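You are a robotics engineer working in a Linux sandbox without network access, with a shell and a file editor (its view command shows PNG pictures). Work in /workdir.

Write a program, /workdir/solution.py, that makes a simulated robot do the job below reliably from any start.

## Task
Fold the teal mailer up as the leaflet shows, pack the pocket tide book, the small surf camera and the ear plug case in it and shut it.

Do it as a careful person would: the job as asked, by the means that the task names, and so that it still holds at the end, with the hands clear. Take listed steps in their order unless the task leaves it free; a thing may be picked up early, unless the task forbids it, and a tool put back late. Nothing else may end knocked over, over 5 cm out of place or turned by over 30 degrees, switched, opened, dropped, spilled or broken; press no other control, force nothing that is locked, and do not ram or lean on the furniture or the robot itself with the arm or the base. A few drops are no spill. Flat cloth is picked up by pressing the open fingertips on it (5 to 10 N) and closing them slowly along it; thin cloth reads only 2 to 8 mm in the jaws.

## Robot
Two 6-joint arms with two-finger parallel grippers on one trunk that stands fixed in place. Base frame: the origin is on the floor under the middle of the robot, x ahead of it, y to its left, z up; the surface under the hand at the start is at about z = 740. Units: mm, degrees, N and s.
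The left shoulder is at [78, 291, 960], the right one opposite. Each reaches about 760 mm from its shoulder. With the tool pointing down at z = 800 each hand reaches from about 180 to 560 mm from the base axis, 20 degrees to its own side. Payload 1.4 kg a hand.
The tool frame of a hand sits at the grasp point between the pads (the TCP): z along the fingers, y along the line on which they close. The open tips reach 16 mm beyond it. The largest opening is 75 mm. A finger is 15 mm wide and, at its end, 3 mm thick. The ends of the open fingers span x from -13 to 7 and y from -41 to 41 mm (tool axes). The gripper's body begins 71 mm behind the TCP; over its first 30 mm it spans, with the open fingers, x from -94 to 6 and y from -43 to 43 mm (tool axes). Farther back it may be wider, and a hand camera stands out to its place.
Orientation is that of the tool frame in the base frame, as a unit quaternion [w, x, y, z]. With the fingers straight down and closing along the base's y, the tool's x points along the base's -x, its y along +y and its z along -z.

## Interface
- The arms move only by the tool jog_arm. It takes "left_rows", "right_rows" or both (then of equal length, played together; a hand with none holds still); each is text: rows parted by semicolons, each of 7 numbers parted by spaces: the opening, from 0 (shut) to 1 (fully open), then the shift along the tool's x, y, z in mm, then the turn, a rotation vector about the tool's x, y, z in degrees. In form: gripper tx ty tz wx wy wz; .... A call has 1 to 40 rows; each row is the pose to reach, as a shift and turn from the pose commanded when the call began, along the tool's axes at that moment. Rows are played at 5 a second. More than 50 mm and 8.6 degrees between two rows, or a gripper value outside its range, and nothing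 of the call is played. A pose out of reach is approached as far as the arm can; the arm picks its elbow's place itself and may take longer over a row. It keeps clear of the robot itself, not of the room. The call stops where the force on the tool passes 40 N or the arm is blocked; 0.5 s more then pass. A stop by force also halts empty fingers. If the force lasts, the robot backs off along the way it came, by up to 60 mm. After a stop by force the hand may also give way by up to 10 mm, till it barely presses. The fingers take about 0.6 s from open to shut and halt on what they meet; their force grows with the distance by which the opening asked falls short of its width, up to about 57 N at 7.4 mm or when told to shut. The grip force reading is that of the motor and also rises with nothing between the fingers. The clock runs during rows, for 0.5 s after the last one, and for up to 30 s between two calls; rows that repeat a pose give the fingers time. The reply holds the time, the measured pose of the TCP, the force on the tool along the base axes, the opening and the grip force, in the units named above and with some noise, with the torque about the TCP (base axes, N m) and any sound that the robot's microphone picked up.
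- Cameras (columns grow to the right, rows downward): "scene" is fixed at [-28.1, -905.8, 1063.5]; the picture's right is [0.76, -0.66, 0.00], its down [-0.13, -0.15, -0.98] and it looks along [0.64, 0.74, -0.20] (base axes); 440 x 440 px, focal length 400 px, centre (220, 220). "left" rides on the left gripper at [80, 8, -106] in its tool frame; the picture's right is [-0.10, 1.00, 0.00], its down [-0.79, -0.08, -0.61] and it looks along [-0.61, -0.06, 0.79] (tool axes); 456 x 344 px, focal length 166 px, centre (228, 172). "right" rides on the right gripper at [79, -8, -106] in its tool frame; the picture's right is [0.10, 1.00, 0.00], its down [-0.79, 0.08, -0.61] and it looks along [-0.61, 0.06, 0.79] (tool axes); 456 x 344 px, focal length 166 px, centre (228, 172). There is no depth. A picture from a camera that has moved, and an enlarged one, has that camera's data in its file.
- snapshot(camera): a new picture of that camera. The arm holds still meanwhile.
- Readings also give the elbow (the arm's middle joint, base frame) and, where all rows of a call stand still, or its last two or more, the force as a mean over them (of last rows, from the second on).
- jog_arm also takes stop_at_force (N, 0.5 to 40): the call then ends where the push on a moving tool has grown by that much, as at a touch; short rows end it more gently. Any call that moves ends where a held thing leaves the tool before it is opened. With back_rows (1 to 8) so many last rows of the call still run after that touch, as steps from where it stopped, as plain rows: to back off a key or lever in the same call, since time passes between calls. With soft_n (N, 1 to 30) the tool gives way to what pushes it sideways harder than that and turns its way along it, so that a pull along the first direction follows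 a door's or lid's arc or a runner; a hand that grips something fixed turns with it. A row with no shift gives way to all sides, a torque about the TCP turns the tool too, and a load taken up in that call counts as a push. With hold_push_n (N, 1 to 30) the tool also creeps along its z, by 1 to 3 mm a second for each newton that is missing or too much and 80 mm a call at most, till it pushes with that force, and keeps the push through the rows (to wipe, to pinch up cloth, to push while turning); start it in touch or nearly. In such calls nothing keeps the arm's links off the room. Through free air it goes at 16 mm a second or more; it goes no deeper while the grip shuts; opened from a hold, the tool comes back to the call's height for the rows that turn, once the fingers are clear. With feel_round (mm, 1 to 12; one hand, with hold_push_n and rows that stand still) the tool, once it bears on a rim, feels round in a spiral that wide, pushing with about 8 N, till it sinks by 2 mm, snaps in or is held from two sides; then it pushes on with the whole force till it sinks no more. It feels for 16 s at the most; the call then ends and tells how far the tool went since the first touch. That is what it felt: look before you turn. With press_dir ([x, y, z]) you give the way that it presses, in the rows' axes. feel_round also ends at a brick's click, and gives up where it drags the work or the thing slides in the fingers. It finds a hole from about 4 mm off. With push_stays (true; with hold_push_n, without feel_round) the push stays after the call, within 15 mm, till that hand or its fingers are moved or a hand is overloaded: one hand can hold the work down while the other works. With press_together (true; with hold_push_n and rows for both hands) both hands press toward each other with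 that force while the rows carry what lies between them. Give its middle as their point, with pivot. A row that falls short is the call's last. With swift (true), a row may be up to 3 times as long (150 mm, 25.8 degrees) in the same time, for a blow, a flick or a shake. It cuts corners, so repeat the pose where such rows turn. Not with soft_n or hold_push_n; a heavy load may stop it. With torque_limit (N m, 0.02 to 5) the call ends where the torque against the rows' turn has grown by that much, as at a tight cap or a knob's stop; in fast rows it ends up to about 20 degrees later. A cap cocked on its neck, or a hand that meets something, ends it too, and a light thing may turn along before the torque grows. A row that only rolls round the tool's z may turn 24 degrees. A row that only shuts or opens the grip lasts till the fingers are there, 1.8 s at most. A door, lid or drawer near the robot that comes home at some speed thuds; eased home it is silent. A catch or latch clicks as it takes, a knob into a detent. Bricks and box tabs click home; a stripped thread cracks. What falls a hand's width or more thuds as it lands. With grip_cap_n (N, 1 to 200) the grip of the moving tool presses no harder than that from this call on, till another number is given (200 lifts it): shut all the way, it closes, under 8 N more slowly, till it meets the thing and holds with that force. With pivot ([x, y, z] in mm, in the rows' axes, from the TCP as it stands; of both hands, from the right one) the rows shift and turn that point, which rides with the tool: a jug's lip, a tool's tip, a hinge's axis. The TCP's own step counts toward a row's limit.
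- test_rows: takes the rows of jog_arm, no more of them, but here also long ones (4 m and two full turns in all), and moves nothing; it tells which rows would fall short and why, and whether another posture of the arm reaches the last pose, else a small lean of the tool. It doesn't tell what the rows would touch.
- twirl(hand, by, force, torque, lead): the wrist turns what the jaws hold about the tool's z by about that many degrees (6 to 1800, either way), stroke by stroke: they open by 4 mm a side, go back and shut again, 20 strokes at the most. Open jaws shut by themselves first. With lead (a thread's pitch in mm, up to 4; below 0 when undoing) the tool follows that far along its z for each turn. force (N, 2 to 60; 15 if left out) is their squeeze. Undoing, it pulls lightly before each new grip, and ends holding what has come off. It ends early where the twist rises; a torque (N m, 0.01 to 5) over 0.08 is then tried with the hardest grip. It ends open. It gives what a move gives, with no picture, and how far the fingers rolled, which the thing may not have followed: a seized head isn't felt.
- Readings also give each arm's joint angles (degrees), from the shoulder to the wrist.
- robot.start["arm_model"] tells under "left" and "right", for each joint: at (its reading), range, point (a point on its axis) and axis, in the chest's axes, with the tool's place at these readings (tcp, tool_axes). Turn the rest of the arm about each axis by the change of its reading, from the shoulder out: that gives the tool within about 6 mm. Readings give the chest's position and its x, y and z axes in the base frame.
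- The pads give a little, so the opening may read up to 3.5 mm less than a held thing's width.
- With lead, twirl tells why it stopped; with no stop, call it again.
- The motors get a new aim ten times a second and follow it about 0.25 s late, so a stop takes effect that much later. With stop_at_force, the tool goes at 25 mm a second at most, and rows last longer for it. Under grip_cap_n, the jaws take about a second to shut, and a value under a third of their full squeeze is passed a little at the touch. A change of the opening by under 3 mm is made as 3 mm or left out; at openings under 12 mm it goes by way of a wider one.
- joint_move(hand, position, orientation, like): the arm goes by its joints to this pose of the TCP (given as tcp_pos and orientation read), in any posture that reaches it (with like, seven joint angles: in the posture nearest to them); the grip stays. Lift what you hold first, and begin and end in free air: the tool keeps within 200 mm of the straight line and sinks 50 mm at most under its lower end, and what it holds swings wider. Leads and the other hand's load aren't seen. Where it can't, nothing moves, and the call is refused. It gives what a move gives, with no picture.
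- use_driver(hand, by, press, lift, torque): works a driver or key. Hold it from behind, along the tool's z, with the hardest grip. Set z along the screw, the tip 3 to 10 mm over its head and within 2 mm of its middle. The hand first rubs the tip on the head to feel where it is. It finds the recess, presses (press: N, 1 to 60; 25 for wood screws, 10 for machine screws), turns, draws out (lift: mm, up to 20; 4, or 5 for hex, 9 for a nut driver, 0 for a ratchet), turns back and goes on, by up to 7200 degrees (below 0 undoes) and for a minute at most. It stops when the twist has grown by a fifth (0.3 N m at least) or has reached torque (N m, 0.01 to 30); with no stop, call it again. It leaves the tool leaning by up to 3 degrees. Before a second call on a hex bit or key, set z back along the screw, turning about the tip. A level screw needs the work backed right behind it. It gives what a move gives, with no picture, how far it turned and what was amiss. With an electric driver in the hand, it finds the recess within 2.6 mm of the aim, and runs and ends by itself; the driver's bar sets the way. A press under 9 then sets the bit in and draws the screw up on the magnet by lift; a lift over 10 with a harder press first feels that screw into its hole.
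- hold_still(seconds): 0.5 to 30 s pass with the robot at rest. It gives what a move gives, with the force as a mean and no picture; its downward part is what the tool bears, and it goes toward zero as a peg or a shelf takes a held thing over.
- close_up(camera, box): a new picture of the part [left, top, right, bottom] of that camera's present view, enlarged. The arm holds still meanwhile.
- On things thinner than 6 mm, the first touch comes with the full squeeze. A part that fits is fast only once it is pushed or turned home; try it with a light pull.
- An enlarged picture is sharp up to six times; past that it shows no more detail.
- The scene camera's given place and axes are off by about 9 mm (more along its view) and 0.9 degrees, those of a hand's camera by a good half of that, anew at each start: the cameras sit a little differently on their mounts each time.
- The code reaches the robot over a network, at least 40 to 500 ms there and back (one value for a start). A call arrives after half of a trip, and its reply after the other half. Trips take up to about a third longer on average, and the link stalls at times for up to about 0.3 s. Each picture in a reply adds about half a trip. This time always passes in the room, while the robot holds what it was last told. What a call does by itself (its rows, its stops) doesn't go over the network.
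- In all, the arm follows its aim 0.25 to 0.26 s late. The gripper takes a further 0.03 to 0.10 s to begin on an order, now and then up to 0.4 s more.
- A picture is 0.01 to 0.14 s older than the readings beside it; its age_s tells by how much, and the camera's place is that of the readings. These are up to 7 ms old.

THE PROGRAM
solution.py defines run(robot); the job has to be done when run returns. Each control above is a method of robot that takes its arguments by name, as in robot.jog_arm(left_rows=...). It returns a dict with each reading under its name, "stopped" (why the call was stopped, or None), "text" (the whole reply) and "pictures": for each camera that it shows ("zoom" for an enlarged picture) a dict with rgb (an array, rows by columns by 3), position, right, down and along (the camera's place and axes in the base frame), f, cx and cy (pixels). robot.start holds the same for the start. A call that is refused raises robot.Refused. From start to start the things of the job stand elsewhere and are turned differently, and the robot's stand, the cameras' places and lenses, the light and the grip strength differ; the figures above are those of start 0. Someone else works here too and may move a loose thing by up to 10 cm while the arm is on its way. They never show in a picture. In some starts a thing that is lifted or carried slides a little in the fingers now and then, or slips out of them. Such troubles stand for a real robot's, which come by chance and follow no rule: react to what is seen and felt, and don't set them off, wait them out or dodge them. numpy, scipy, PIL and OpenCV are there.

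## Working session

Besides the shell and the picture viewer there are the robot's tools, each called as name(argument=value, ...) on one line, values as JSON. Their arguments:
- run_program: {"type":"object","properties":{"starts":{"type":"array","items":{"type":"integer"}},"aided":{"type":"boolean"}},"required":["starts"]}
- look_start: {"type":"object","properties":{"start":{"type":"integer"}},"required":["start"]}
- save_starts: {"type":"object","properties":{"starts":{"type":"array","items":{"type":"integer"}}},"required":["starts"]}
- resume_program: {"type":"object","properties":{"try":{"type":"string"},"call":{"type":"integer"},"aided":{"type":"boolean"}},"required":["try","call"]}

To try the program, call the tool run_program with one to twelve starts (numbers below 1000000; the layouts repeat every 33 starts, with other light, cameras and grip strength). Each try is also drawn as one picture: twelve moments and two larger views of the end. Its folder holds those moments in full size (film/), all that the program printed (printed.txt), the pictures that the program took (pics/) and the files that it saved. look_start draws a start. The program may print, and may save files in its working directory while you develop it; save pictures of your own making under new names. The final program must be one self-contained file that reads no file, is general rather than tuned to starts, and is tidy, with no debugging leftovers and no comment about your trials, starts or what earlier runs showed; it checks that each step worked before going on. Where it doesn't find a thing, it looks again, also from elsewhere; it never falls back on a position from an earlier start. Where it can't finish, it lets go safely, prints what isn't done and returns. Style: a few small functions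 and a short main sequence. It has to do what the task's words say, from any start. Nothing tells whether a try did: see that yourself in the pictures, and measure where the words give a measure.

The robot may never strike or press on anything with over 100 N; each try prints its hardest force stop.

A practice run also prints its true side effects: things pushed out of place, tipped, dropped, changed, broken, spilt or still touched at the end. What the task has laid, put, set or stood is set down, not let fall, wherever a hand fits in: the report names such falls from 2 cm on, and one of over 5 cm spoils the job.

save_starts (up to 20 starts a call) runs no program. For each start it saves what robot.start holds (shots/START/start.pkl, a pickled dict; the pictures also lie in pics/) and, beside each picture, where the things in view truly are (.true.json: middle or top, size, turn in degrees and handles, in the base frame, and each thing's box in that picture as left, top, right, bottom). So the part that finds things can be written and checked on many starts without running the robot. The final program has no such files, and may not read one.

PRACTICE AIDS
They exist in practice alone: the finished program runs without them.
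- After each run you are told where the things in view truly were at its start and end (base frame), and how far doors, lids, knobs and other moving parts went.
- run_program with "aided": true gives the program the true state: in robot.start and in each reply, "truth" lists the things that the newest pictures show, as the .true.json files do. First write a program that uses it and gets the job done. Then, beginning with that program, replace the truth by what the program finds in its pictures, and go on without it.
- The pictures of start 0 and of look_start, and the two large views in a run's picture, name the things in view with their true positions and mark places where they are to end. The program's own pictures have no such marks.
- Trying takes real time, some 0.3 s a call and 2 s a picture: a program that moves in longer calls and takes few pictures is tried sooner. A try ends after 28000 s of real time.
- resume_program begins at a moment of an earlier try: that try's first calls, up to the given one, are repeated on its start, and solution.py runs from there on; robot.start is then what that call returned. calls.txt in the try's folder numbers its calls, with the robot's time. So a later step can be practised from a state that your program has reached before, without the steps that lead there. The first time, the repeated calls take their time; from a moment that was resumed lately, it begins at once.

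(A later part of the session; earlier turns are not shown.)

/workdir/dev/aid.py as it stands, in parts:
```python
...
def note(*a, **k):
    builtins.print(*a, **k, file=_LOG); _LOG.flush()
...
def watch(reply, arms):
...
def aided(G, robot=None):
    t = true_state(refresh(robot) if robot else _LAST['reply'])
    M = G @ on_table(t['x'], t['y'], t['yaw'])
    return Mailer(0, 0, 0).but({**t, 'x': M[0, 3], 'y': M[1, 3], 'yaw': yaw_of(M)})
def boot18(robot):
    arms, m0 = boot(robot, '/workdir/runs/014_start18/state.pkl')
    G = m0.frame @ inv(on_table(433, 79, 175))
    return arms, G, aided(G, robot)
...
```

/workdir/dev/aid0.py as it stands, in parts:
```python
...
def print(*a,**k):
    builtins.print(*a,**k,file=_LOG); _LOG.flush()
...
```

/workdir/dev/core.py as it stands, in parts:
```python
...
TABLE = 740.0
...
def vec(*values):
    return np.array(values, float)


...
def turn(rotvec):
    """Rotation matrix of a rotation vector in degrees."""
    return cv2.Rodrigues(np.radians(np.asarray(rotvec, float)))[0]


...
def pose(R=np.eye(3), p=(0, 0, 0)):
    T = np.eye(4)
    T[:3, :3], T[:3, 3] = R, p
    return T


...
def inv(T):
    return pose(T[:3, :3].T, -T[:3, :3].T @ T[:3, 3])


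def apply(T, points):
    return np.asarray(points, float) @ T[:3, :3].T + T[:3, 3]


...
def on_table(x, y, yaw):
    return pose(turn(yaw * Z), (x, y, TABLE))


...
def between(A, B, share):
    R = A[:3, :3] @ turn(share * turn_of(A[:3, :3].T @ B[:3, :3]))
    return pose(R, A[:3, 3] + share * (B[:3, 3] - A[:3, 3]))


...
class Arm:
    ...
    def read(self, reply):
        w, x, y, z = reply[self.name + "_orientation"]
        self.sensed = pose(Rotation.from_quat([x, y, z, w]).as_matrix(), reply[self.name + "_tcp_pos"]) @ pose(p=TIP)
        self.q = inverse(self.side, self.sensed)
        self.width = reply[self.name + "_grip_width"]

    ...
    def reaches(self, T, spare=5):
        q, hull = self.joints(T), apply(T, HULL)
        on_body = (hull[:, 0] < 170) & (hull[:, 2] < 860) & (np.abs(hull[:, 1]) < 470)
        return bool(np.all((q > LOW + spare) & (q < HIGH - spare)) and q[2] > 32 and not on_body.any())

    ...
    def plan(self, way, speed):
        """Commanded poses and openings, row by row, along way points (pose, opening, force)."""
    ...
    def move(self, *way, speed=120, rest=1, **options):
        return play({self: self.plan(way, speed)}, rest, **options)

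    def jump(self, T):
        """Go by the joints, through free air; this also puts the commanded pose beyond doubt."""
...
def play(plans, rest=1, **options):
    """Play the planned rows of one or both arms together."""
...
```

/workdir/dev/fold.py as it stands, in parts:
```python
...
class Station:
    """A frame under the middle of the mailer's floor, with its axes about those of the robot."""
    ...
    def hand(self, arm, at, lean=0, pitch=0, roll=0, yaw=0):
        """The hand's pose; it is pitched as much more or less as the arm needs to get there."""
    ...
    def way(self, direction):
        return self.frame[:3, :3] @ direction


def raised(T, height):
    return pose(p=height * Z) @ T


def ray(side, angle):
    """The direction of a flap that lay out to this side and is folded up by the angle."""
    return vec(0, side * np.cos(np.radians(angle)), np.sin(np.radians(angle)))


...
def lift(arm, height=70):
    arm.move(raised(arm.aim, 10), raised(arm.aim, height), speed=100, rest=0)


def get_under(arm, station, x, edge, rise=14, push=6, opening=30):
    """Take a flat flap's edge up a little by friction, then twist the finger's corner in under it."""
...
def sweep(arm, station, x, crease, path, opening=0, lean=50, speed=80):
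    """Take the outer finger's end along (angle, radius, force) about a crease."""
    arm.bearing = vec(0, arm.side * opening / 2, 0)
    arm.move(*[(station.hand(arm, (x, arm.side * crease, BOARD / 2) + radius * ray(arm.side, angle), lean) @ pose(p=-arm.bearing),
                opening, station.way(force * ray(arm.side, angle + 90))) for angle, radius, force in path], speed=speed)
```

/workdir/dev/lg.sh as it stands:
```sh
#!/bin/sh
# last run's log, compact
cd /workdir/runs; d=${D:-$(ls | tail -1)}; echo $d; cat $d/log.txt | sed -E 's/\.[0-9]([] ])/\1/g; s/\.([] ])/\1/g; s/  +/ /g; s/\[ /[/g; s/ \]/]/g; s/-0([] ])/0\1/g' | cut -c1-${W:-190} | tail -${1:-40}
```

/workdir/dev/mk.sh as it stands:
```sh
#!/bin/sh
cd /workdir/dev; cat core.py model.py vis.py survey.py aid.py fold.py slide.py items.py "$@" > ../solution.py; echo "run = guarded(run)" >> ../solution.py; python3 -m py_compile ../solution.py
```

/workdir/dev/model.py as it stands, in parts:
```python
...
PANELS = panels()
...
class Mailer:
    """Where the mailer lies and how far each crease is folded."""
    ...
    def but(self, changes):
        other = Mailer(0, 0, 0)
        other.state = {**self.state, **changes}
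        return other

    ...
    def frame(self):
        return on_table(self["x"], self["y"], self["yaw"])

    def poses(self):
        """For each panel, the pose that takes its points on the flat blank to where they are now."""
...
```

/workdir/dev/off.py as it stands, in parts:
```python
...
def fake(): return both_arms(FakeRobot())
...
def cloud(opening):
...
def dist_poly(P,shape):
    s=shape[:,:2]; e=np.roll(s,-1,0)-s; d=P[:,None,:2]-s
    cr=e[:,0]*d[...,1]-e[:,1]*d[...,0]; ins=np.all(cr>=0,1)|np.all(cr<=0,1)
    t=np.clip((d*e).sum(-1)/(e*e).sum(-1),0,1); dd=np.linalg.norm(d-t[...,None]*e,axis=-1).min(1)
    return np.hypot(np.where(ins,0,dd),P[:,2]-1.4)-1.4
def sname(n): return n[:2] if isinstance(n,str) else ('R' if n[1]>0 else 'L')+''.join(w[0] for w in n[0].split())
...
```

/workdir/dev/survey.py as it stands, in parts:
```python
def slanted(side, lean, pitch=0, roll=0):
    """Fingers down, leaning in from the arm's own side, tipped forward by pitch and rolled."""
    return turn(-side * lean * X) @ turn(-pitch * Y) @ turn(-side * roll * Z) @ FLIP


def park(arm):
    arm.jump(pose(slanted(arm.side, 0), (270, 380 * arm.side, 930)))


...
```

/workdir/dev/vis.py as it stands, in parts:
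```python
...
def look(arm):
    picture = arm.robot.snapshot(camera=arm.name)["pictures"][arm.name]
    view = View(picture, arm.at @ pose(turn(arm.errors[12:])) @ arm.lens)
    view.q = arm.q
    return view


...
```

```bash
cd /workdir/dev
cat > t6.py <<'E'
from off import *
L,R=fake()
base=Mailer(380,0,-90).but({'back':87,'front':85}); S=Station(base); arm=L; s=arm.side
def score(T,m,ear):
    C=cloud(0); P=apply(T,C); best=P[:,2].min()-TABLE+5; who='table'
    for name,A in m.poses().items():
        d=dist_poly(apply(inv(A),P),PANELS[name][3])
        if name==ear: d=np.where(C[:,2]<-28,d+6,99)
        if d.min()<best: best,who=d.min(),sname(name)
    return best,who
for f,name in ((1,'back ear'),(-1,'front ear')):
    ear=(name,-s)
    for a in (-15,30,60,90,110,130,155):
        m=base.but({ear:a}); 
        if f<0: m=m.but({('back ear',-s):90})
        c,sn=np.cos(np.radians(a)),np.sin(np.radians(a))
        at=vec(f*54,s*87.4,26)+36*vec(-f*sn,s*c,0)+5*vec(f*c,s*sn,0)
        res=[]
        for lean in (10,25,40,50,60,68):
            for pitch in (-10,0,12,24,36,46):
                for yaw in (-20,0,20,40):
                    T=S.frame@pose(turn(s*yaw*Z)@slanted(s,lean,pitch),at)
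                    if arm.reaches(T):
                        d,w=score(T,m,ear); res.append((round(min(d,12)-abs(yaw)/20,1),lean,pitch,yaw,w))
        res.sort(reverse=True); print(name,a,[r for r in res[:7]])
E
time python3 t6.py | sed 's/np.float64//g; s/[(),]//g' | sed "s/' /| /g; s/'//g"
```

```text
back ear -15 [12.0 68 12 0 Li| 12.0 68 0 0 Lbe| 12.0 68 -10 0 table| 12.0 60 24 0 Lbe| 12.0 60 12 0 Lbe| 12.0 60 0 0 Lbe| 12.0 60 -10 0 Lbe]
back ear 30 [12.0 68 12 0 Li| 12.0 68 0 0 Li| 12.0 68 -10 0 Li| 12.0 60 36 0 Lbe| 12.0 60 24 0 Lbe| 12.0 60 12 0 Lbe| 12.0 60 0 0 Lbe]
back ear 60 [12.0 68 12 0 Li| 12.0 68 0 0 Li| 12.0 68 -10 0 Li| 12.0 60 36 0 Li| 12.0 60 24 0 Lo| 12.0 60 12 0 Lo| 12.0 60 0 0 Lo]
back ear 90 [12.0 68 12 0 Li| 12.0 68 0 0 Li| 12.0 60 36 0 Li| 12.0 60 24 0 Lo| 12.0 60 12 0 Lw| 12.0 50 46 0 table| 12.0 50 36 0 Lo]
back ear 110 [12.0 68 12 0 Li| 12.0 68 0 0 Lw| 12.0 60 24 0 Lw| 12.0 50 36 0 Lfe| 12.0 25 46 0 Lfe| 12.0 10 46 0 Lbe| 11.0 68 12 20 Lt]
back ear 130 [12.0 10 46 0 fr| 10.3 25 46 0 Lfe| 9.9 25 36 20 Lfe| 9.8 68 0 20 Lfe| 9.6 10 46 20 Lfe| 8.7 60 -10 40 Lfe| 8.4 68 -10 20 ba]
back ear 155 [7.0 10 46 0 fr| 3.2 50 12 40 Lfe| 2.9 25 46 20 Lfe| 2.6 10 46 20 fr| 2.5 25 46 0 Lfe| 2.0 40 36 20 Lfe| 1.6 40 24 40 Lfe]
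front ear -15 [12.0 68 12 0 Li| 12.0 68 0 0 Li| 12.0 60 12 0 Lfe| 12.0 60 0 0 Lfe| 12.0 60 -10 0 Lfe| 12.0 50 -10 0 Lfe| 11.7 50 12 0 Lfe]
front ear 30 [12.0 68 24 0 Li| 12.0 68 12 0 Li| 12.0 68 0 0 Li| 12.0 60 24 0 Lo| 12.0 60 12 0 Lfe| 12.0 60 0 0 Lfe| 12.0 60 -10 0 Lfe]
front ear 60 [12.0 68 24 0 Li| 12.0 68 12 0 Li| 12.0 68 0 0 Li| 12.0 60 24 0 Lo| 12.0 60 12 0 Lo| 12.0 60 0 0 Lo| 12.0 60 -10 0 Lw]
front ear 90 [12.0 68 12 0 Li| 12.0 68 0 0 Li| 12.0 60 24 0 Lbe| 12.0 60 12 0 Lbe| 12.0 50 36 0 Lo| 12.0 50 24 0 Lbe| 12.0 40 36 0 Lfe]
front ear 110 [12.0 60 24 0 Lbe| 12.0 50 36 0 fr| 12.0 50 24 0 Lbe| 12.0 40 24 0 Lbe| 11.7 68 12 0 Lbe| 11.0 68 0 20 Li| 11.0 60 36 -20 Lbe]
front ear 130 [12.0 60 24 0 fr| 11.3 50 24 0 fr| 11.0 68 0 20 Lbe| 11.0 60 36 -20 Lbe| 11.0 50 36 -20 fr| 10.9 60 0 20 Lbe| 10.6 68 24 0 Lo]
front ear 155 [9.7 68 12 0 fr| 9.4 60 12 0 fr| 8.9 50 12 0 fr| 8.7 40 12 0 fr| 6.6 50 24 -20 Lbe| 6.6 40 24 -20 fr| 6.3 68 24 -20 Lbe]
real	1m35.070s
user	1m26.112s
sys	0m8.339s
```

```bash
cd /workdir/dev; cat >> fold.py <<'E'
def backed(T, distance):
    return T @ pose(p=-distance * Z)


def hold_floor(arm, station, force=18):
    """Press on the floor between the standing walls."""
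    T = station.hand(arm, (-10, arm.side * 15, 4), 22, 25)
    arm.jump(station.hand(arm, (-70, arm.side * 190, 150), 22, 25))
    arm.move((raised(T, 100), 0), (raised(T, 10), 0), speed=160, rest=0)
    play({arm: arm.plan([(T, 0, -2 * Z)], 18) + arm.plan([(T, 0, -force * Z)], 40)})


def turn_to_front(arm, mailer, goal):
    """Take the front wall between the jaws and turn the mailer till that wall faces the robot."""
    station = Station(mailer)
    grip = station.hand(arm, (-20, -55, 38), 0, 10)
    arm.move((raised(grip, 50), 40), (grip, 40), speed=80)
    arm.move((grip, 0), rest=3)
    held = inv(mailer.frame) @ grip
    arm.move(*[between(mailer.frame, goal, share) @ held for share in np.linspace(0, 1, 10)], rest=3)
    arm.move((arm.at, 30), rest=2)
    arm.move(raised(arm.aim, 60), speed=80, rest=0)


def fold_ear(arm, station, end, peak=160, dwell=10):
    """Push an ear of the front (end -1) or back (end 1) wall in, far enough past square that it stays."""
    def at(angle, force):
        c, s = np.cos(np.radians(angle)), np.sin(np.radians(angle))
        along, push = vec(-end * s, arm.side * c, 0), vec(-end * c, -arm.side * s, 0)
        late = np.clip((angle - 95) / 60, 0, 1)
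        slant = (60 - 10 * late, 10, 0, 45 * late * arm.side) if end > 0 else (60, 14)
        return station.hand(arm, vec(end * 54, arm.side * 87.4, 26) + 36 * along - 5 * push, *slant), 0, station.way(force * push)

    arm.bearing = np.zeros(3)
    start = at(-38, 0)[0]
    arm.jump(raised(backed(start, 70), 30))
    arm.move((backed(start, 50), 0), start, rest=0)
    arm.move(*[at(angle, 2.5) for angle in range(-10, 91, 20)], speed=80)
    arm.move(*[at(angle, 3) for angle in np.linspace(100, peak, 6)], speed=80)
    watch(arm.robot.hold_still(seconds=dwell), [arm])
    arm.move(*[at(angle, 0) for angle in (140, 115, 90, 65)], backed(at(65, 0)[0], 60), speed=110, rest=0)


E
cat > e20.py <<'E'
def run(robot):
    arms, G, m = boot18(robot); L, R = arms
    L.opening = 0; park(R)
    turn_to_front(L, m, on_table(380, 0, -90))
    L.move(Station(aided(G)).hand(L, (-90, 150, 150), 20, 20))
    for arm in arms:
        note('side', arm.side)
        park(arm)
        hold_floor(arm.other, Station(aided(G, robot)))
        for end in (1, -1):
            fold_ear(arm, Station(aided(G)), end)
        park(arm); lift(arm.other, 100); arm.other.move(Station(aided(G)).hand(arm.other, (-70, -arm.side * 190, 150), 22, 25))
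    look(L); look(R)
E
./mk.sh e20.py; tail -4 ../runs/039_start18/calls.txt
```

```text
109 212.8 s jog_arm
110 215.3 s jog_arm
111 215.4 s snapshot
112 215.6 s snapshot
```

resume_program(try="039_start18", call=110, aided=true)

```text
start 18: the program ran to its end; ended at 270 s after 21 calls; force stops 0; side effects: lost mailer is still touched; picture: runs/040_start18/film.png
truly, at the start (base frame, mm): teal mailer middle [433.0, 79.0, 741.0], turned 175.0 degrees; pocket tide book middle [633.0, 312.0, 748.0], turned 135.0 degrees; teal mailer inside top [432.0, 75.0, 743.0], turned 175.0 degrees; small surf camera middle [420.0, -291.0, 752.0], turned 172.0 degrees; ear plug case middle [297.0, 305.0, 749.0], turned -176.0 degrees; teal mailer right back ear middle [315.0, 4.0, 741.0], turned to 0.0 degrees (shut 90.0, open 0.0); teal mailer right lid wing middle [316.0, -82.0, 741.0], turned to 0.0 degrees (shut 90.0, open 0.0); teal mailer right wall top middle [276.0, 92.0, 741.0], turned to -0.0 degrees (shut 90.0, open 0.0); teal mailer right inner wall middle [242.0, 95.0, 741.0], turned to -0.0 degrees (shut 90.0, open 0.0); teal mailer right outer wall middle [311.0, 89.0, 741.0], turned to -0.0 degrees (shut 90.0, open 0.0); teal mailer right front ear middle [329.0, 172.0, 741.0], turned to -0.0 degrees (shut 90.0, open 0.0); teal mailer back wall middle [426.0, -7.0, 741.0], turned to -0.0 degrees (shut 90.0, open 0.0); teal mailer lid middle [418.0, -90.0, 741.0], turned to -0.0 degrees (shut 90.0, open 0.0); teal mailer front wall middle [440.0, 164.0, 741.0], turned to 0.0 degrees (shut 90.0, open 0.0); teal mailer tuck flap middle [412.0, -170.0, 741.0], turned to -0.0 degrees (shut 90.0, open 0.0); teal mailer left lid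 wing middle [521.0, -99.0, 741.0], turned to 0.0 degrees (shut 90.0, open 0.0)
truly, at the end (base frame, mm): teal mailer middle [371.0, -4.0, 741.0], turned -90.0 degrees; pocket tide book middle [633.0, 312.0, 748.0], turned 135.0 degrees; teal mailer inside top [375.0, -4.0, 743.0], turned -90.0 degrees; small surf camera middle [299.0, -339.0, 752.0], turned 179.0 degrees; teal mailer front wall middle [314.0, -4.0, 773.0], turned to 84.0 degrees (shut 90.0, open 0.0); teal mailer back wall middle [437.0, -4.0, 771.0], turned to 68.2 degrees (shut 90.0, open 0.0); teal mailer left front ear middle [314.0, 107.0, 771.0], turned to -0.7 degrees (shut 90.0, open 0.0); teal mailer right front ear middle [314.0, -116.0, 771.0], turned to -0.9 degrees (shut 90.0, open 0.0); teal mailer right outer wall middle [372.0, -127.0, 742.0], turned to 0.4 degrees (shut 90.0, open 0.0); teal mailer left back ear middle [415.0, 79.0, 778.0], turned to 100.0 degrees (shut 90.0, open 0.0); teal mailer right back ear middle [442.0, -114.0, 767.0], turned to -14.4 degrees (shut 90.0, open 0.0); teal mailer left inner wall middle [371.0, 187.0, 742.0], turned to -0.1 degrees (shut 90.0, open 0.0); teal mailer left wall top middle [371.0, 153.0, 742.0], turned to 0.1 degrees (shut 90.0, open 0.0); teal mailer right wall top middle [372.0, -162.0, 742.0], turned to -0.1 degrees (shut 90.0, open 0.0); teal mailer left outer wall middle [371.0, 118.0, 741.0], turned to 0.0 degrees (shut 90.0, open 0.0); teal mailer lid middle [468.0, -4.0, 849.0], turned to 0.0 degrees (shut 90.0, open 0.0)
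truly, parts that move: teal mailer right back ear turns from 90 (shut) to 0 (open) degrees: 0 at the start, -31.5 to 1.1 on the way, -14.4 at the end; teal mailer right lid wing turns from 90 (shut) to 0 (open) degrees: 0 at the start, -0.3 to 0.1 on the way, -0.3 at the end; teal mailer right wall top turns from 90 (shut) to 0 (open) degrees: -0 at the start, -0.1 to 0.1 on the way, -0.1 at the end; teal mailer right inner wall turns from 90 (shut) to 0 (open) degrees: -0 at the start, -0.1 to -0 on the way, -0.1 at the end; teal mailer right outer wall turns from 90 (shut) to 0 (open) degrees: -0 at the start, -0 to 0.8 on the way, 0.4 at the end; teal mailer right front ear turns from 90 (shut) to 0 (open) degrees: -0 at the start, -13.5 to 0.1 on the way, -0.9 at the end; teal mailer back wall turns from 90 (shut) to 0 (open) degrees: -0 at the start, -0 to 147.9 on the way, 68.2 at the end; teal mailer lid turns from 90 (shut) to 0 (open) degrees: -0 at the start, -6.8 to 11.8 on the way, 0 at the end
ERR Trouble('a move was stopped: out of reach')
```

```bash
W=210 /workdir/dev/lg.sh 100
```

```text
040_start18
t217 r[274 -379 928] e[4 0 -1] F[0 1 -1] w30 M(402 135 0 t0) ba86 fr84 Lbe-15 Lfe-1 Lo1 tu1 Rbe-15 Rfe-1
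t220 l[397 82 784] e[0 -2 6] F[0 1 3] w40 M(402 135 0 t0) fr84 Lfe-1 ba86 Rfe-1 Lo1 Lbe-15 Ro1 Rbe-15
t221 l[395 83 782] e[-1 -2 4] F[0 0 2] w2 M(401 130 1 t0) fr90 Lfe-1 ba84 Rfe-1 Lbe-15 Ro1 Rbe-15
t228 l[328 16 786] e[3 -3 8] F[0 2 0] w2 M(371 -5 -90 t1) fr88 Lfe-1 ba82 Rfe-1 Lbe-15 Rbe-15
t230 l[330 13 792] e[1 -2 5] F[0 0 -2] w30 M(371 -5 -90 t0) fr84 Lfe-1 ba82 Rfe-1 Lbe-15 Rbe-15
t231 l[332 13 854] e[3 -2 8] F[0 0 -4] w30 M(371 -5 -90 t0) fr84 Lfe-1 ba82 tu1 Rfe-1 Lbe-15 Rbe-15
t236 l[296 147 896] e[1 -1 6] F[2 -1 1] w30 M(371 -5 -90 t0) Lfe-1 fr84 Lbe-15 tu1 ba82 Rfe-1
side 1
t237 l[270 377 928] e[0 -2 -1] F[-2 0 -2] w30 M(371 -5 -90 t0) Lfe-1 Rfe-1 Lbe-15 Rbe-15
t238 r[322 -191 890] e[2 -1 0] F[3 -1 1] w30 M(371 -5 -90 t0) Rfe-1 Rbe-15 fr84 tu1 ba82 Lfe-1
t241 r[374 -16 750] e[-2 -1 -3] F[0 0 2] w0 M(371 -5 -90 t0) fr84 ba82 Rfe-1 Rbe-15 Lfe-1 Lbe-15
t244 r[370 -23 741] e[-6 -8 -2] F[-3 -4 27] w0 M(371 -5 -90 t0) fr84 ba82 Rfe-1 Rbe-15 Lfe-1 Lbe-15
t245 l[449 175 831] e[-2 1 1] F[-3 0 3] w30 M(371 -5 -90 t0) fr84 ba82 Rfe-1 Lbe-15 Rbe-15 Lfe-1
t246 l[463 113 764] e[-1 -1 -1] F[-3 0 3] w0 M(371 -5 -90 t0) Lbe-11 fr84 ba83 Rfe-1 Rbe-15 Lfe-1
t249 l[400 89 767] e[-3 -3 1] F[4 2 -4] w0 M(371 -5 -90 t0) Lbe96 fr84 Lfe-1 ba86 Rfe-1 Rbe-15
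t253 l[438 53 782] e[15 -3 16] F[-1 1 -2] w0 M(371 -4 -90 t0) Lbe167 fr84 ba69 Rfe-1 Lfe-1 Rbe-15
t263 l[438 53 782] e[15 -3 16] F[0 1 -2] w0 M(371 -4 -90 t0) Lbe167 fr84 ba68 Rfe-1 Lfe-1 Rbe-14
t267 l[398 159 795] e[0 0 0] F[3 0 -3] w0 M(371 -4 -90 t0) fr84 ba68 Lbe100 Lfe-1 Rfe-1 Rbe-14
t269 l[289 171 828] e[0 0 -1] F[3 0 -2] w0 M(371 -4 -90 t0) fr84 ba68 Rfe-1 Lfe-1 Lbe100 Rbe-14
t270 l[290 168 820] e[0 0 0] F[0 1 3] w0 M(371 -4 -90 t0) fr84 ba68 Lfe-1 Rfe-1 Lbe100 Rbe-14 |left hand out of reach, approached as far as the arm can: row 1 (row 1: the arm would meet the robot's body; short 
Traceback (most recent call last):
 File "solution.py", line 581, in run
 try: f(robot)
 ~^^^^^^^
 File "solution.py", line 811, in run
 fold_ear(arm, Station(aided(G)), end)
 ~~~~~~~~^^^^^^^^^^^^^^^^^^^^^^^^^^^^^
 File "solution.py", line 693, in fold_ear
 arm.move((backed(start, 50), 0), start, rest=0)
 ~~~~~~~~^^^^^^^^^^^^^^^^^^^^^^^^^^^^^^^^^^^^^^^
 File "solution.py", line 180, in move
 return play({self: self.plan(way, speed)}, rest, **options)
 File "solution.py", line 211, in play
 raise Trouble(f"a move was stopped: {reply['stopped'] or 'out of reach'}") from watch(reply, list(plans))
<run_path>.Trouble: a move was stopped: out of reach
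```

```bash
cd /workdir/dev
sed -i 's/(hull\[:, 0\] < 170)/(hull[:, 0] < 185)/' core.py
python3 - <<'E'
s=open('fold.py').read()
s=s.replace("arm.side * 87.4, 26)","arm.side * 87.4, 17)").replace("at(angle, 2.5)","at(angle, 1.5)").replace("at(angle, 3)","at(angle, 2)").replace("peak=160","peak=152").replace("else (60, 14)","else (60, np.clip(angle / 6, 0, 14))")
open('fold.py','w').write(s)
E
sed -i 's/on_table(380, 0, -90)/on_table(415, 0, -90)/' e20.py; ./mk.sh e20.py
```

```text
(no output)
```

resume_program(try="039_start18", call=110, aided=true)

```text
start 18: the program ran to its end; ended at 350 s after 50 calls; force stops 0; side effects: none; picture: runs/041_start18/film.png
truly, at the start (base frame, mm): teal mailer middle [433.0, 79.0, 741.0], turned 175.0 degrees; pocket tide book middle [633.0, 312.0, 748.0], turned 135.0 degrees; teal mailer inside top [432.0, 75.0, 743.0], turned 175.0 degrees; small surf camera middle [420.0, -291.0, 752.0], turned 172.0 degrees; ear plug case middle [297.0, 305.0, 749.0], turned -176.0 degrees; teal mailer right back ear middle [315.0, 4.0, 741.0], turned to 0.0 degrees (shut 90.0, open 0.0); teal mailer right lid wing middle [316.0, -82.0, 741.0], turned to 0.0 degrees (shut 90.0, open 0.0); teal mailer right wall top middle [276.0, 92.0, 741.0], turned to -0.0 degrees (shut 90.0, open 0.0); teal mailer right inner wall middle [242.0, 95.0, 741.0], turned to -0.0 degrees (shut 90.0, open 0.0); teal mailer right outer wall middle [311.0, 89.0, 741.0], turned to -0.0 degrees (shut 90.0, open 0.0); teal mailer right front ear middle [329.0, 172.0, 741.0], turned to -0.0 degrees (shut 90.0, open 0.0); teal mailer back wall middle [426.0, -7.0, 741.0], turned to -0.0 degrees (shut 90.0, open 0.0); teal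 mailer lid middle [418.0, -90.0, 741.0], turned to -0.0 degrees (shut 90.0, open 0.0); teal mailer front wall middle [440.0, 164.0, 741.0], turned to 0.0 degrees (shut 90.0, open 0.0); teal mailer tuck flap middle [412.0, -170.0, 741.0], turned to -0.0 degrees (shut 90.0, open 0.0); teal mailer left lid wing middle [521.0, -99.0, 741.0], turned to 0.0 degrees (shut 90.0, open 0.0)
truly, at the end (base frame, mm): teal mailer middle [409.0, -5.0, 741.0], turned -89.0 degrees; pocket tide book middle [633.0, 312.0, 748.0], turned 135.0 degrees; teal mailer inside top [413.0, -5.0, 743.0], turned -89.0 degrees; small surf camera middle [299.0, -339.0, 752.0], turned 179.0 degrees; teal mailer left front ear middle [372.0, 79.0, 775.0], turned to 96.3 degrees (shut 90.0, open 0.0); teal mailer left lid wing middle [478.0, 99.0, 856.0], turned to 0.1 degrees (shut 90.0, open 0.0); teal mailer left inner wall middle [406.0, 187.0, 742.0], turned to -0.1 degrees (shut 90.0, open 0.0); teal mailer left wall top middle [407.0, 152.0, 742.0], turned to 0.0 degrees (shut 90.0, open 0.0); teal mailer left outer wall middle [407.0, 117.0, 742.0], turned to 0.4 degrees (shut 90.0, open 0.0); teal mailer left back ear middle [442.0, 82.0, 775.0], turned to 92.6 degrees (shut 90.0, open 0.0); teal mailer front wall middle [349.0, -6.0, 772.0], turned to 79.9 degrees (shut 90.0, open 0.0); teal mailer lid middle [480.0, -4.0, 856.0], turned to -0.5 degrees (shut 90.0, open 0.0); teal mailer tuck flap middle [492.0, -4.0, 935.0], turned to 0.9 degrees (shut 90.0, open 0.0); teal mailer back wall middle [467.0, -4.0, 773.0], turned to 81.8 degrees (shut 90.0, open 0.0); teal mailer right front ear middle [374.0, -90.0, 775.0], turned to 97.1 degrees (shut 90.0, open 0.0); teal mailer right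 inner wall middle [411.0, -197.0, 742.0], turned to -0.1 degrees (shut 90.0, open 0.0)
truly, parts that move: teal mailer right back ear turns from 90 (shut) to 0 (open) degrees: 0 at the start, -51.5 to 0 on the way, -23 at the end; teal mailer right lid wing turns from 90 (shut) to 0 (open) degrees: 0 at the start, -0.3 to 0 on the way, -0.2 at the end; teal mailer right wall top turns from 90 (shut) to 0 (open) degrees: -0 at the start, -0.1 to -0 on the way, -0.1 at the end; teal mailer right inner wall turns from 90 (shut) to 0 (open) degrees: -0 at the start, -0.1 to -0 on the way, -0.1 at the end; teal mailer right outer wall turns from 90 (shut) to 0 (open) degrees: -0 at the start, -0 to 0.7 on the way, 0.2 at the end; teal mailer right front ear turns from 90 (shut) to 0 (open) degrees: -0 at the start, -0.9 to 162.5 on the way, 97.1 at the end; teal mailer back wall turns from 90 (shut) to 0 (open) degrees: -0 at the start, -0 to 85.6 on the way, 81.8 at the end; teal mailer lid turns from 90 (shut) to 0 (open) degrees: -0 at the start, -0.5 to -0 on the way, -0.5 at the end
```

```bash
W=210 /workdir/dev/lg.sh 100 | sed -n '/^side 1/,$p'
```

```text
side 1
t237 l[270 377 929] e[0 -2 0] F[-2 -2 -2] w30 M(406 -6 -90 t0) Lfe-1 Rfe-1 Lbe-15 Rbe-15
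t238 r[357 -192 890] e[2 -1 0] F[1 -1 1] w30 M(406 -6 -90 t0) Rfe-1 Rbe-15 fr84 tu1 ba82 Lfe-1
t241 r[409 -16 751] e[-3 0 -3] F[1 -1 2] w0 M(406 -6 -90 t0) fr84 ba82 Rfe-1 Rbe-15 Lfe-1 Lbe-15
t244 r[406 -21 742] e[-5 -6 -1] F[-2 -3 24] w0 M(406 -5 -90 t0) fr84 ba82 Rfe-1 Rbe-15 Lfe-1 Lbe-15
t245 l[487 176 823] e[0 1 2] F[0 1 1] w30 M(406 -5 -90 t0) fr84 ba82 Lbe-15 Rfe-1 Rbe-15 Lfe-1
t247 l[498 113 755] e[-1 -1 -1] F[-2 0 3] w0 M(406 -5 -90 t0) Lbe-11 fr84 ba82 Rfe-1 Rbe-15 Lfe-1
t249 l[435 92 756] e[-3 -1 0] F[2 1 -2] w0 M(406 -5 -90 t0) Lbe92 fr84 Lfe-1 ba83 Rfe-1 Rbe-15
t252 l[458 57 762] e[4 -1 5] F[1 0 -2] w0 M(406 -5 -90 t0) Lbe156 fr84 ba73 Rfe-1 Lfe-1 Rbe-15
t262 l[458 57 762] e[4 -1 5] F[0 2 -2] w0 M(407 -5 -90 t0) Lbe155 fr84 ba73 Rfe-1 Lfe-1 Rbe-15
t266 l[430 159 785] e[-2 0 -1] F[-1 -2 -2] w0 M(407 -5 -90 t0) fr84 ba73 Lbe93 Lfe-1 Rfe-1 Rbe-15
t267 l[340 172 817] e[0 0 -4] F[4 0 -3] w0 M(407 -5 -90 t0) fr84 ba73 Lfe-1 Rfe-1 Lbe93 Rbe-15
t269 l[341 121 753] e[0 9 -3] F[2 8 1] w0 M(407 -6 -90 t0) Lfe9 fr84 ba73 Rfe-1 Lbe93 Rbe-15
t271 l[399 92 756] e[-3 0 0] F[1 2 0] w0 M(407 -6 -90 t0) Lfe90 fr84 Lbe93 ba73 Rfe-1 Rbe-15
t273 l[380 56 754] e[-9 -2 -3] F[2 0 -1] w0 M(407 -5 -90 t0) Lfe160 fr79 Lbe93 ba73 Rfe-1 Rbe-15
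t284 l[380 56 754] e[-9 -2 -3] F[2 0 -2] w0 M(407 -5 -90 t0) Lfe161 fr79 Lbe93 ba73 Rfe-1 Rbe-15
t286 l[384 158 785] e[-1 0 -1] F[1 -2 -3] w0 M(407 -5 -90 t0) fr79 Lfe96 ba73 Rfe-1 Lbe93 Rbe-15
t287 l[270 378 926] e[0 -1 -3] F[-1 -2 -1] w0 M(407 -5 -90 t0) fr79 ba73 Rfe-1 Lfe96 Lbe93 Rbe-15
t290 r[412 -14 844] e[0 0 0] F[0 -2 -1] w0 M(407 -5 -90 t0) fr79 ba73 Lfe96 Rfe-1 Lbe93 tu1 Rbe-15
t293 r[357 -189 891] e[0 0 1] F[3 2 1] w0 M(407 -5 -90 t0) Rfe-1 Rbe-15 fr79 tu1 ba73 Lfe96 Lbe93
side -1
t294 r[268 -377 928] e[-1 2 -1] F[-4 2 -1] w0 M(407 -5 -90 t0) Rfe-1 Lfe96 Lbe93 Rbe-15 fr79
t295 l[351 192 888] e[1 2 -1] F[4 1 0] w0 M(407 -5 -90 t0) Lfe96 Lbe93 fr79 tu1 ba73 Rfe-1
t298 l[409 16 751] e[-3 0 -2] F[0 0 2] w0 M(407 -5 -90 t0) fr79 Lfe96 ba73 Lbe93 Rfe-1 Rbe-15
t300 l[404 21 742] e[-8 5 -1] F[-3 2 26] w0 M(408 -6 -90 t0) fr80 Lfe97 ba73 Lbe93 Rfe-1 Rbe-15
t302 r[491 -172 822] e[-3 -1 0] F[-1 0 0] w0 M(408 -6 -90 t0) fr80 Lfe97 ba73 Lbe93 Rbe-15 Rfe-1
t303 r[505 -113 751] e[0 -2 -5] F[-5 -2 2] w0 M(408 -5 -89 t0) Rbe-52 fr80 Lfe97 ba82 Lbe93 Rfe-1
t306 r[440 -88 758] e[-3 3 1] F[4 -1 -1] w0 M(408 -5 -89 t0) fr80 Rbe-23 Lfe97 Rfe-1 ba82 Lbe93
t309 r[468 -54 768] e[10 3 11] F[1 -1 -2] w0 M(408 -5 -89 t0) fr80 Rbe-23 ba82 Lfe97 Lbe93 Rfe-1
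t319 r[468 -54 768] e[10 3 11] F[1 1 -2] w0 M(408 -5 -89 t0) fr80 Rbe-23 ba82 Lfe97 Lbe93 Rfe-1
t323 r[442 -158 787] e[2 0 1] F[3 -1 -3] w0 M(408 -5 -89 t0) fr80 Lfe97 ba82 Rbe-23 Lbe93 Rfe-1
t324 r[350 -173 818] e[0 1 -3] F[4 -2 -3] w0 M(408 -5 -89 t0) fr80 Lfe97 ba82 Lbe93 Rfe-1 Rbe-23
t326 r[352 -126 761] e[4 -12 4] F[-1 -11 6] w0 M(409 -5 -89 t0) Rfe10 fr80 Lfe97 ba82 Lbe93 Rbe-23
t328 r[406 -91 757] e[-3 0 0] F[2 -2 -3] w0 M(409 -5 -89 t0) Rfe92 fr80 Lfe97 ba82 Lbe93 Rbe-23
t330 r[385 -56 756] e[-8 1 0] F[2 -2 -1] w0 M(409 -5 -89 t0) Rfe162 fr80 Lfe97 ba82 Lbe93 Rbe-23
t341 r[385 -56 756] e[-8 1 0] F[2 0 -1] w0 M(409 -5 -89 t0) Rfe162 fr80 Lfe97 ba82 Lbe93 Rbe-23
t343 r[395 -157 787] e[0 0 0] F[0 0 -2] w0 M(409 -5 -89 t0) fr80 Lfe97 ba82 Rfe97 Lbe93 Rbe-23
t344 r[268 -377 926] e[-1 2 -3] F[0 -1 -2] w0 M(409 -5 -89 t0) fr80 Lfe97 ba82 Lbe93 Rfe97 Rbe-23
t347 l[413 14 844] e[0 -1 0] F[0 0 -2] w0 M(409 -5 -89 t0) fr80 Lfe96 ba82 Lbe93 tu1 Rfe97 Rbe-23
t349 l[350 187 891] e[1 0 1] F[2 -1 0] w0 M(409 -5 -89 t0) Lfe96 Lbe93 fr80 tu1 ba82 Rfe97
```

```bash
cd /workdir/dev
python3 - <<'E'
s=open('fold.py').read()
s=s.replace('''    start = at(-38, 0)[0]
''','''    start = station.hand(arm, (end * 54 + (42 if end > 0 else -30), arm.side * 128, 17), 60)
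''').replace("peak=152, dwell=10","peak=146, dwell=8")
s=s.replace("arm.side * 15, 4), 22, 25)","arm.side * 22, 4), 20, 25)")
s+='''def release_floor(arm, station):
    lift(arm, 100)
    arm.move(station.hand(arm, (-70, arm.side * 190, 150), 22, 25), speed=200, rest=0)


def erect_back(arm, station):
    """Push the back wall upright from behind."""
    start = station.hand(arm, (100, arm.side * 72, 45), 60)
    arm.jump(raised(backed(start, 90), 20))
    arm.move((backed(start, 70), 0), start, rest=0)
    arm.move((station.hand(arm, (59, arm.side * 72, 45), 60), 0, station.way(-X)), speed=50, rest=3)
    arm.move(start, backed(start, 90), rest=0)


def side_wall(arm, station):
    """Raise a side wall, roll its inner half over the ears and squeeze it till its tabs click into the floor."""
    side = arm.side
    get_under(arm, station, 0, 222.5, 11, 7)
    sweep(arm, station, 0, 90.7, [(a, 116, 1.5) for a in range(15, 61, 5)], 30)
    sweep(arm, station, 0, 90.7, [(40, 118, 0), (25, 120, 0), (12, 160, 0)], 30)
    sweep(arm, station, 0, 90.7, [(12, 160, 0), (12, 160, 0), (10, 112, 0)])

    def pushing(centre, radius, angle, force, lean, pitch):
        at = vec(-8, side * centre[0], centre[1]) + radius * ray(side, angle)
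        return station.hand(arm, at, lean, pitch), 0, station.way(force * ray(side, angle + 90))

    arm.move(*[pushing((90.7, 1.4), 110, a, 2, 50, min(a / 2.5, 25)) for a in range(20, 91, 10)], speed=80)
    arm.move(*[pushing((90.7, 64.5), 46, a, 4, 50, 25) for a in range(100, 141, 10)], speed=60)
    arm.move(*[pushing((88, 66), 44, a, 5, 35, 25) for a in range(150, 181, 10)], speed=60)
    look(arm)
    release_floor(arm.other, station)

    def jaws(inner, opening, z, force):
        return station.hand(arm, (-8, side * (inner + opening / 2), z), 0, 25), opening, -force * Z

    arm.move(jaws(44, 0, 66, 5), speed=60)
    arm.move(jaws(44, 25, 66, 5), jaws(44, 52, 66, 5), speed=30)
    arm.move(jaws(46, 50, 50, 6), jaws(52, 43, 36, 6), speed=30)
    arm.move(jaws(62, 32, 30, 5), jaws(72, 21, 28, 2), speed=20)
    arm.move(jaws(87.4, 0, 28, 0), speed=20, rest=4)
    look(arm)
    arm.move(jaws(87.4 - 20, 40, 28, 0), rest=3)
    lift(arm, 80)


'''
open('fold.py','w').write(s)
E
cat > e21.py <<'E'
def run(robot):
    arms, G, m = boot18(robot); L, R = arms
    for a in arms: a.opening = 0
    S = Station(m)
    hold_floor(L, S); fold_ear(R, S, 1); erect_back(R, S)
    for arm in (R, L):
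        note('side', arm.side)
        S = Station(aided(G, robot))
        if arm is L: hold_floor(R, S)
        side_wall(arm, S)
        park(arm)
    look(L); look(R)
E
./mk.sh e21.py; tail -4 ../runs/041_start18/calls.txt
```

```text
157 347.0 s jog_arm
158 349.4 s jog_arm
159 349.6 s snapshot
160 349.8 s snapshot
```

resume_program(try="041_start18", call=158, aided=true)

```text
start 18: the program ran to its end; ended at 490 s after 69 calls; force stops 0; side effects: none; picture: runs/042_start18/film.png
truly, at the start (base frame, mm): teal mailer middle [433.0, 79.0, 741.0], turned 175.0 degrees; pocket tide book middle [633.0, 312.0, 748.0], turned 135.0 degrees; teal mailer inside top [432.0, 75.0, 743.0], turned 175.0 degrees; small surf camera middle [420.0, -291.0, 752.0], turned 172.0 degrees; ear plug case middle [297.0, 305.0, 749.0], turned -176.0 degrees; teal mailer right back ear middle [315.0, 4.0, 741.0], turned to 0.0 degrees (shut 90.0, open 0.0); teal mailer right lid wing middle [316.0, -82.0, 741.0], turned to 0.0 degrees (shut 90.0, open 0.0); teal mailer right wall top middle [276.0, 92.0, 741.0], turned to -0.0 degrees (shut 90.0, open 0.0); teal mailer right inner wall middle [242.0, 95.0, 741.0], turned to -0.0 degrees (shut 90.0, open 0.0); teal mailer right outer wall middle [311.0, 89.0, 741.0], turned to -0.0 degrees (shut 90.0, open 0.0); teal mailer right front ear middle [329.0, 172.0, 741.0], turned to -0.0 degrees (shut 90.0, open 0.0); teal mailer back wall middle [426.0, -7.0, 741.0], turned to -0.0 degrees (shut 90.0, open 0.0); teal mailer lid middle [418.0, -90.0, 741.0], turned to -0.0 degrees (shut 90.0, open 0.0); teal mailer front wall middle [440.0, 164.0, 741.0], turned to 0.0 degrees (shut 90.0, open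 0.0); teal mailer tuck flap middle [412.0, -170.0, 741.0], turned to -0.0 degrees (shut 90.0, open 0.0); teal mailer left lid wing middle [521.0, -99.0, 741.0], turned to 0.0 degrees (shut 90.0, open 0.0)
truly, at the end (base frame, mm): teal mailer middle [384.0, 4.0, 741.0], turned -88.0 degrees; pocket tide book middle [633.0, 312.0, 748.0], turned 135.0 degrees; small surf camera middle [299.0, -339.0, 752.0], turned 179.0 degrees; ear plug case middle [320.0, 633.0, 749.0], turned -178.0 degrees; teal mailer right inner wall middle [388.0, -116.0, 821.0], turned to 36.3 degrees (shut 90.0, open 0.0); teal mailer right wall top middle [388.0, -131.0, 791.0], turned to 37.2 degrees (shut 90.0, open 0.0); teal mailer right lid wing middle [464.0, -96.0, 855.0], turned to 1.3 degrees (shut 90.0, open 0.0); teal mailer right outer wall middle [388.0, -109.0, 764.0], turned to 46.4 degrees (shut 90.0, open 0.0); teal mailer right front ear middle [351.0, -85.0, 775.0], turned to 89.9 degrees (shut 90.0, open 0.0); teal mailer right back ear middle [425.0, -88.0, 776.0], turned to 75.3 degrees (shut 90.0, open 0.0); teal mailer lid middle [462.0, 6.0, 855.0], turned to -0.3 degrees (shut 90.0, open 0.0); teal mailer left wall top middle [380.0, 134.0, 794.0], turned to 39.6 degrees (shut 90.0, open 0.0); teal mailer tuck flap middle [478.0, 7.0, 933.0], turned to 0.8 degrees (shut 90.0, open 0.0); teal mailer left inner wall middle [381.0, 117.0, 823.0], turned to 34.2 degrees (shut 90.0, open 0.0); teal mailer front wall middle [325.0, 2.0, 772.0], turned to 80.3 degrees (shut 90.0, open 0.0); teal mailer back wall middle [444.0, 6.0, 773.0], turned to 78.4 degrees (shut 90.0, open 0.0)
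truly, parts that move: teal mailer right back ear turns from 90 (shut) to 0 (open) degrees: 0 at the start, -51.5 to 128.8 on the way, 75.3 at the end; teal mailer right lid wing turns from 90 (shut) to 0 (open) degrees: 0 at the start, -0.3 to 1.5 on the way, 1.3 at the end; teal mailer right wall top turns from 90 (shut) to 0 (open) degrees: -0 at the start, -0.1 to 68.1 on the way, 37.2 at the end; teal mailer right inner wall turns from 90 (shut) to 0 (open) degrees: -0 at the start, -0.1 to 76.3 on the way, 36.3 at the end; teal mailer right outer wall turns from 90 (shut) to 0 (open) degrees: -0 at the start, -0 to 92 on the way, 46.4 at the end; teal mailer right front ear turns from 90 (shut) to 0 (open) degrees: -0 at the start, -0.9 to 162.5 on the way, 89.9 at the end; teal mailer back wall turns from 90 (shut) to 0 (open) degrees: -0 at the start, -0 to 92.5 on the way, 78.4 at the end; teal mailer lid turns from 90 (shut) to 0 (open) degrees: -0 at the start, -0.5 to -0 on the way, -0.3 at the end
```

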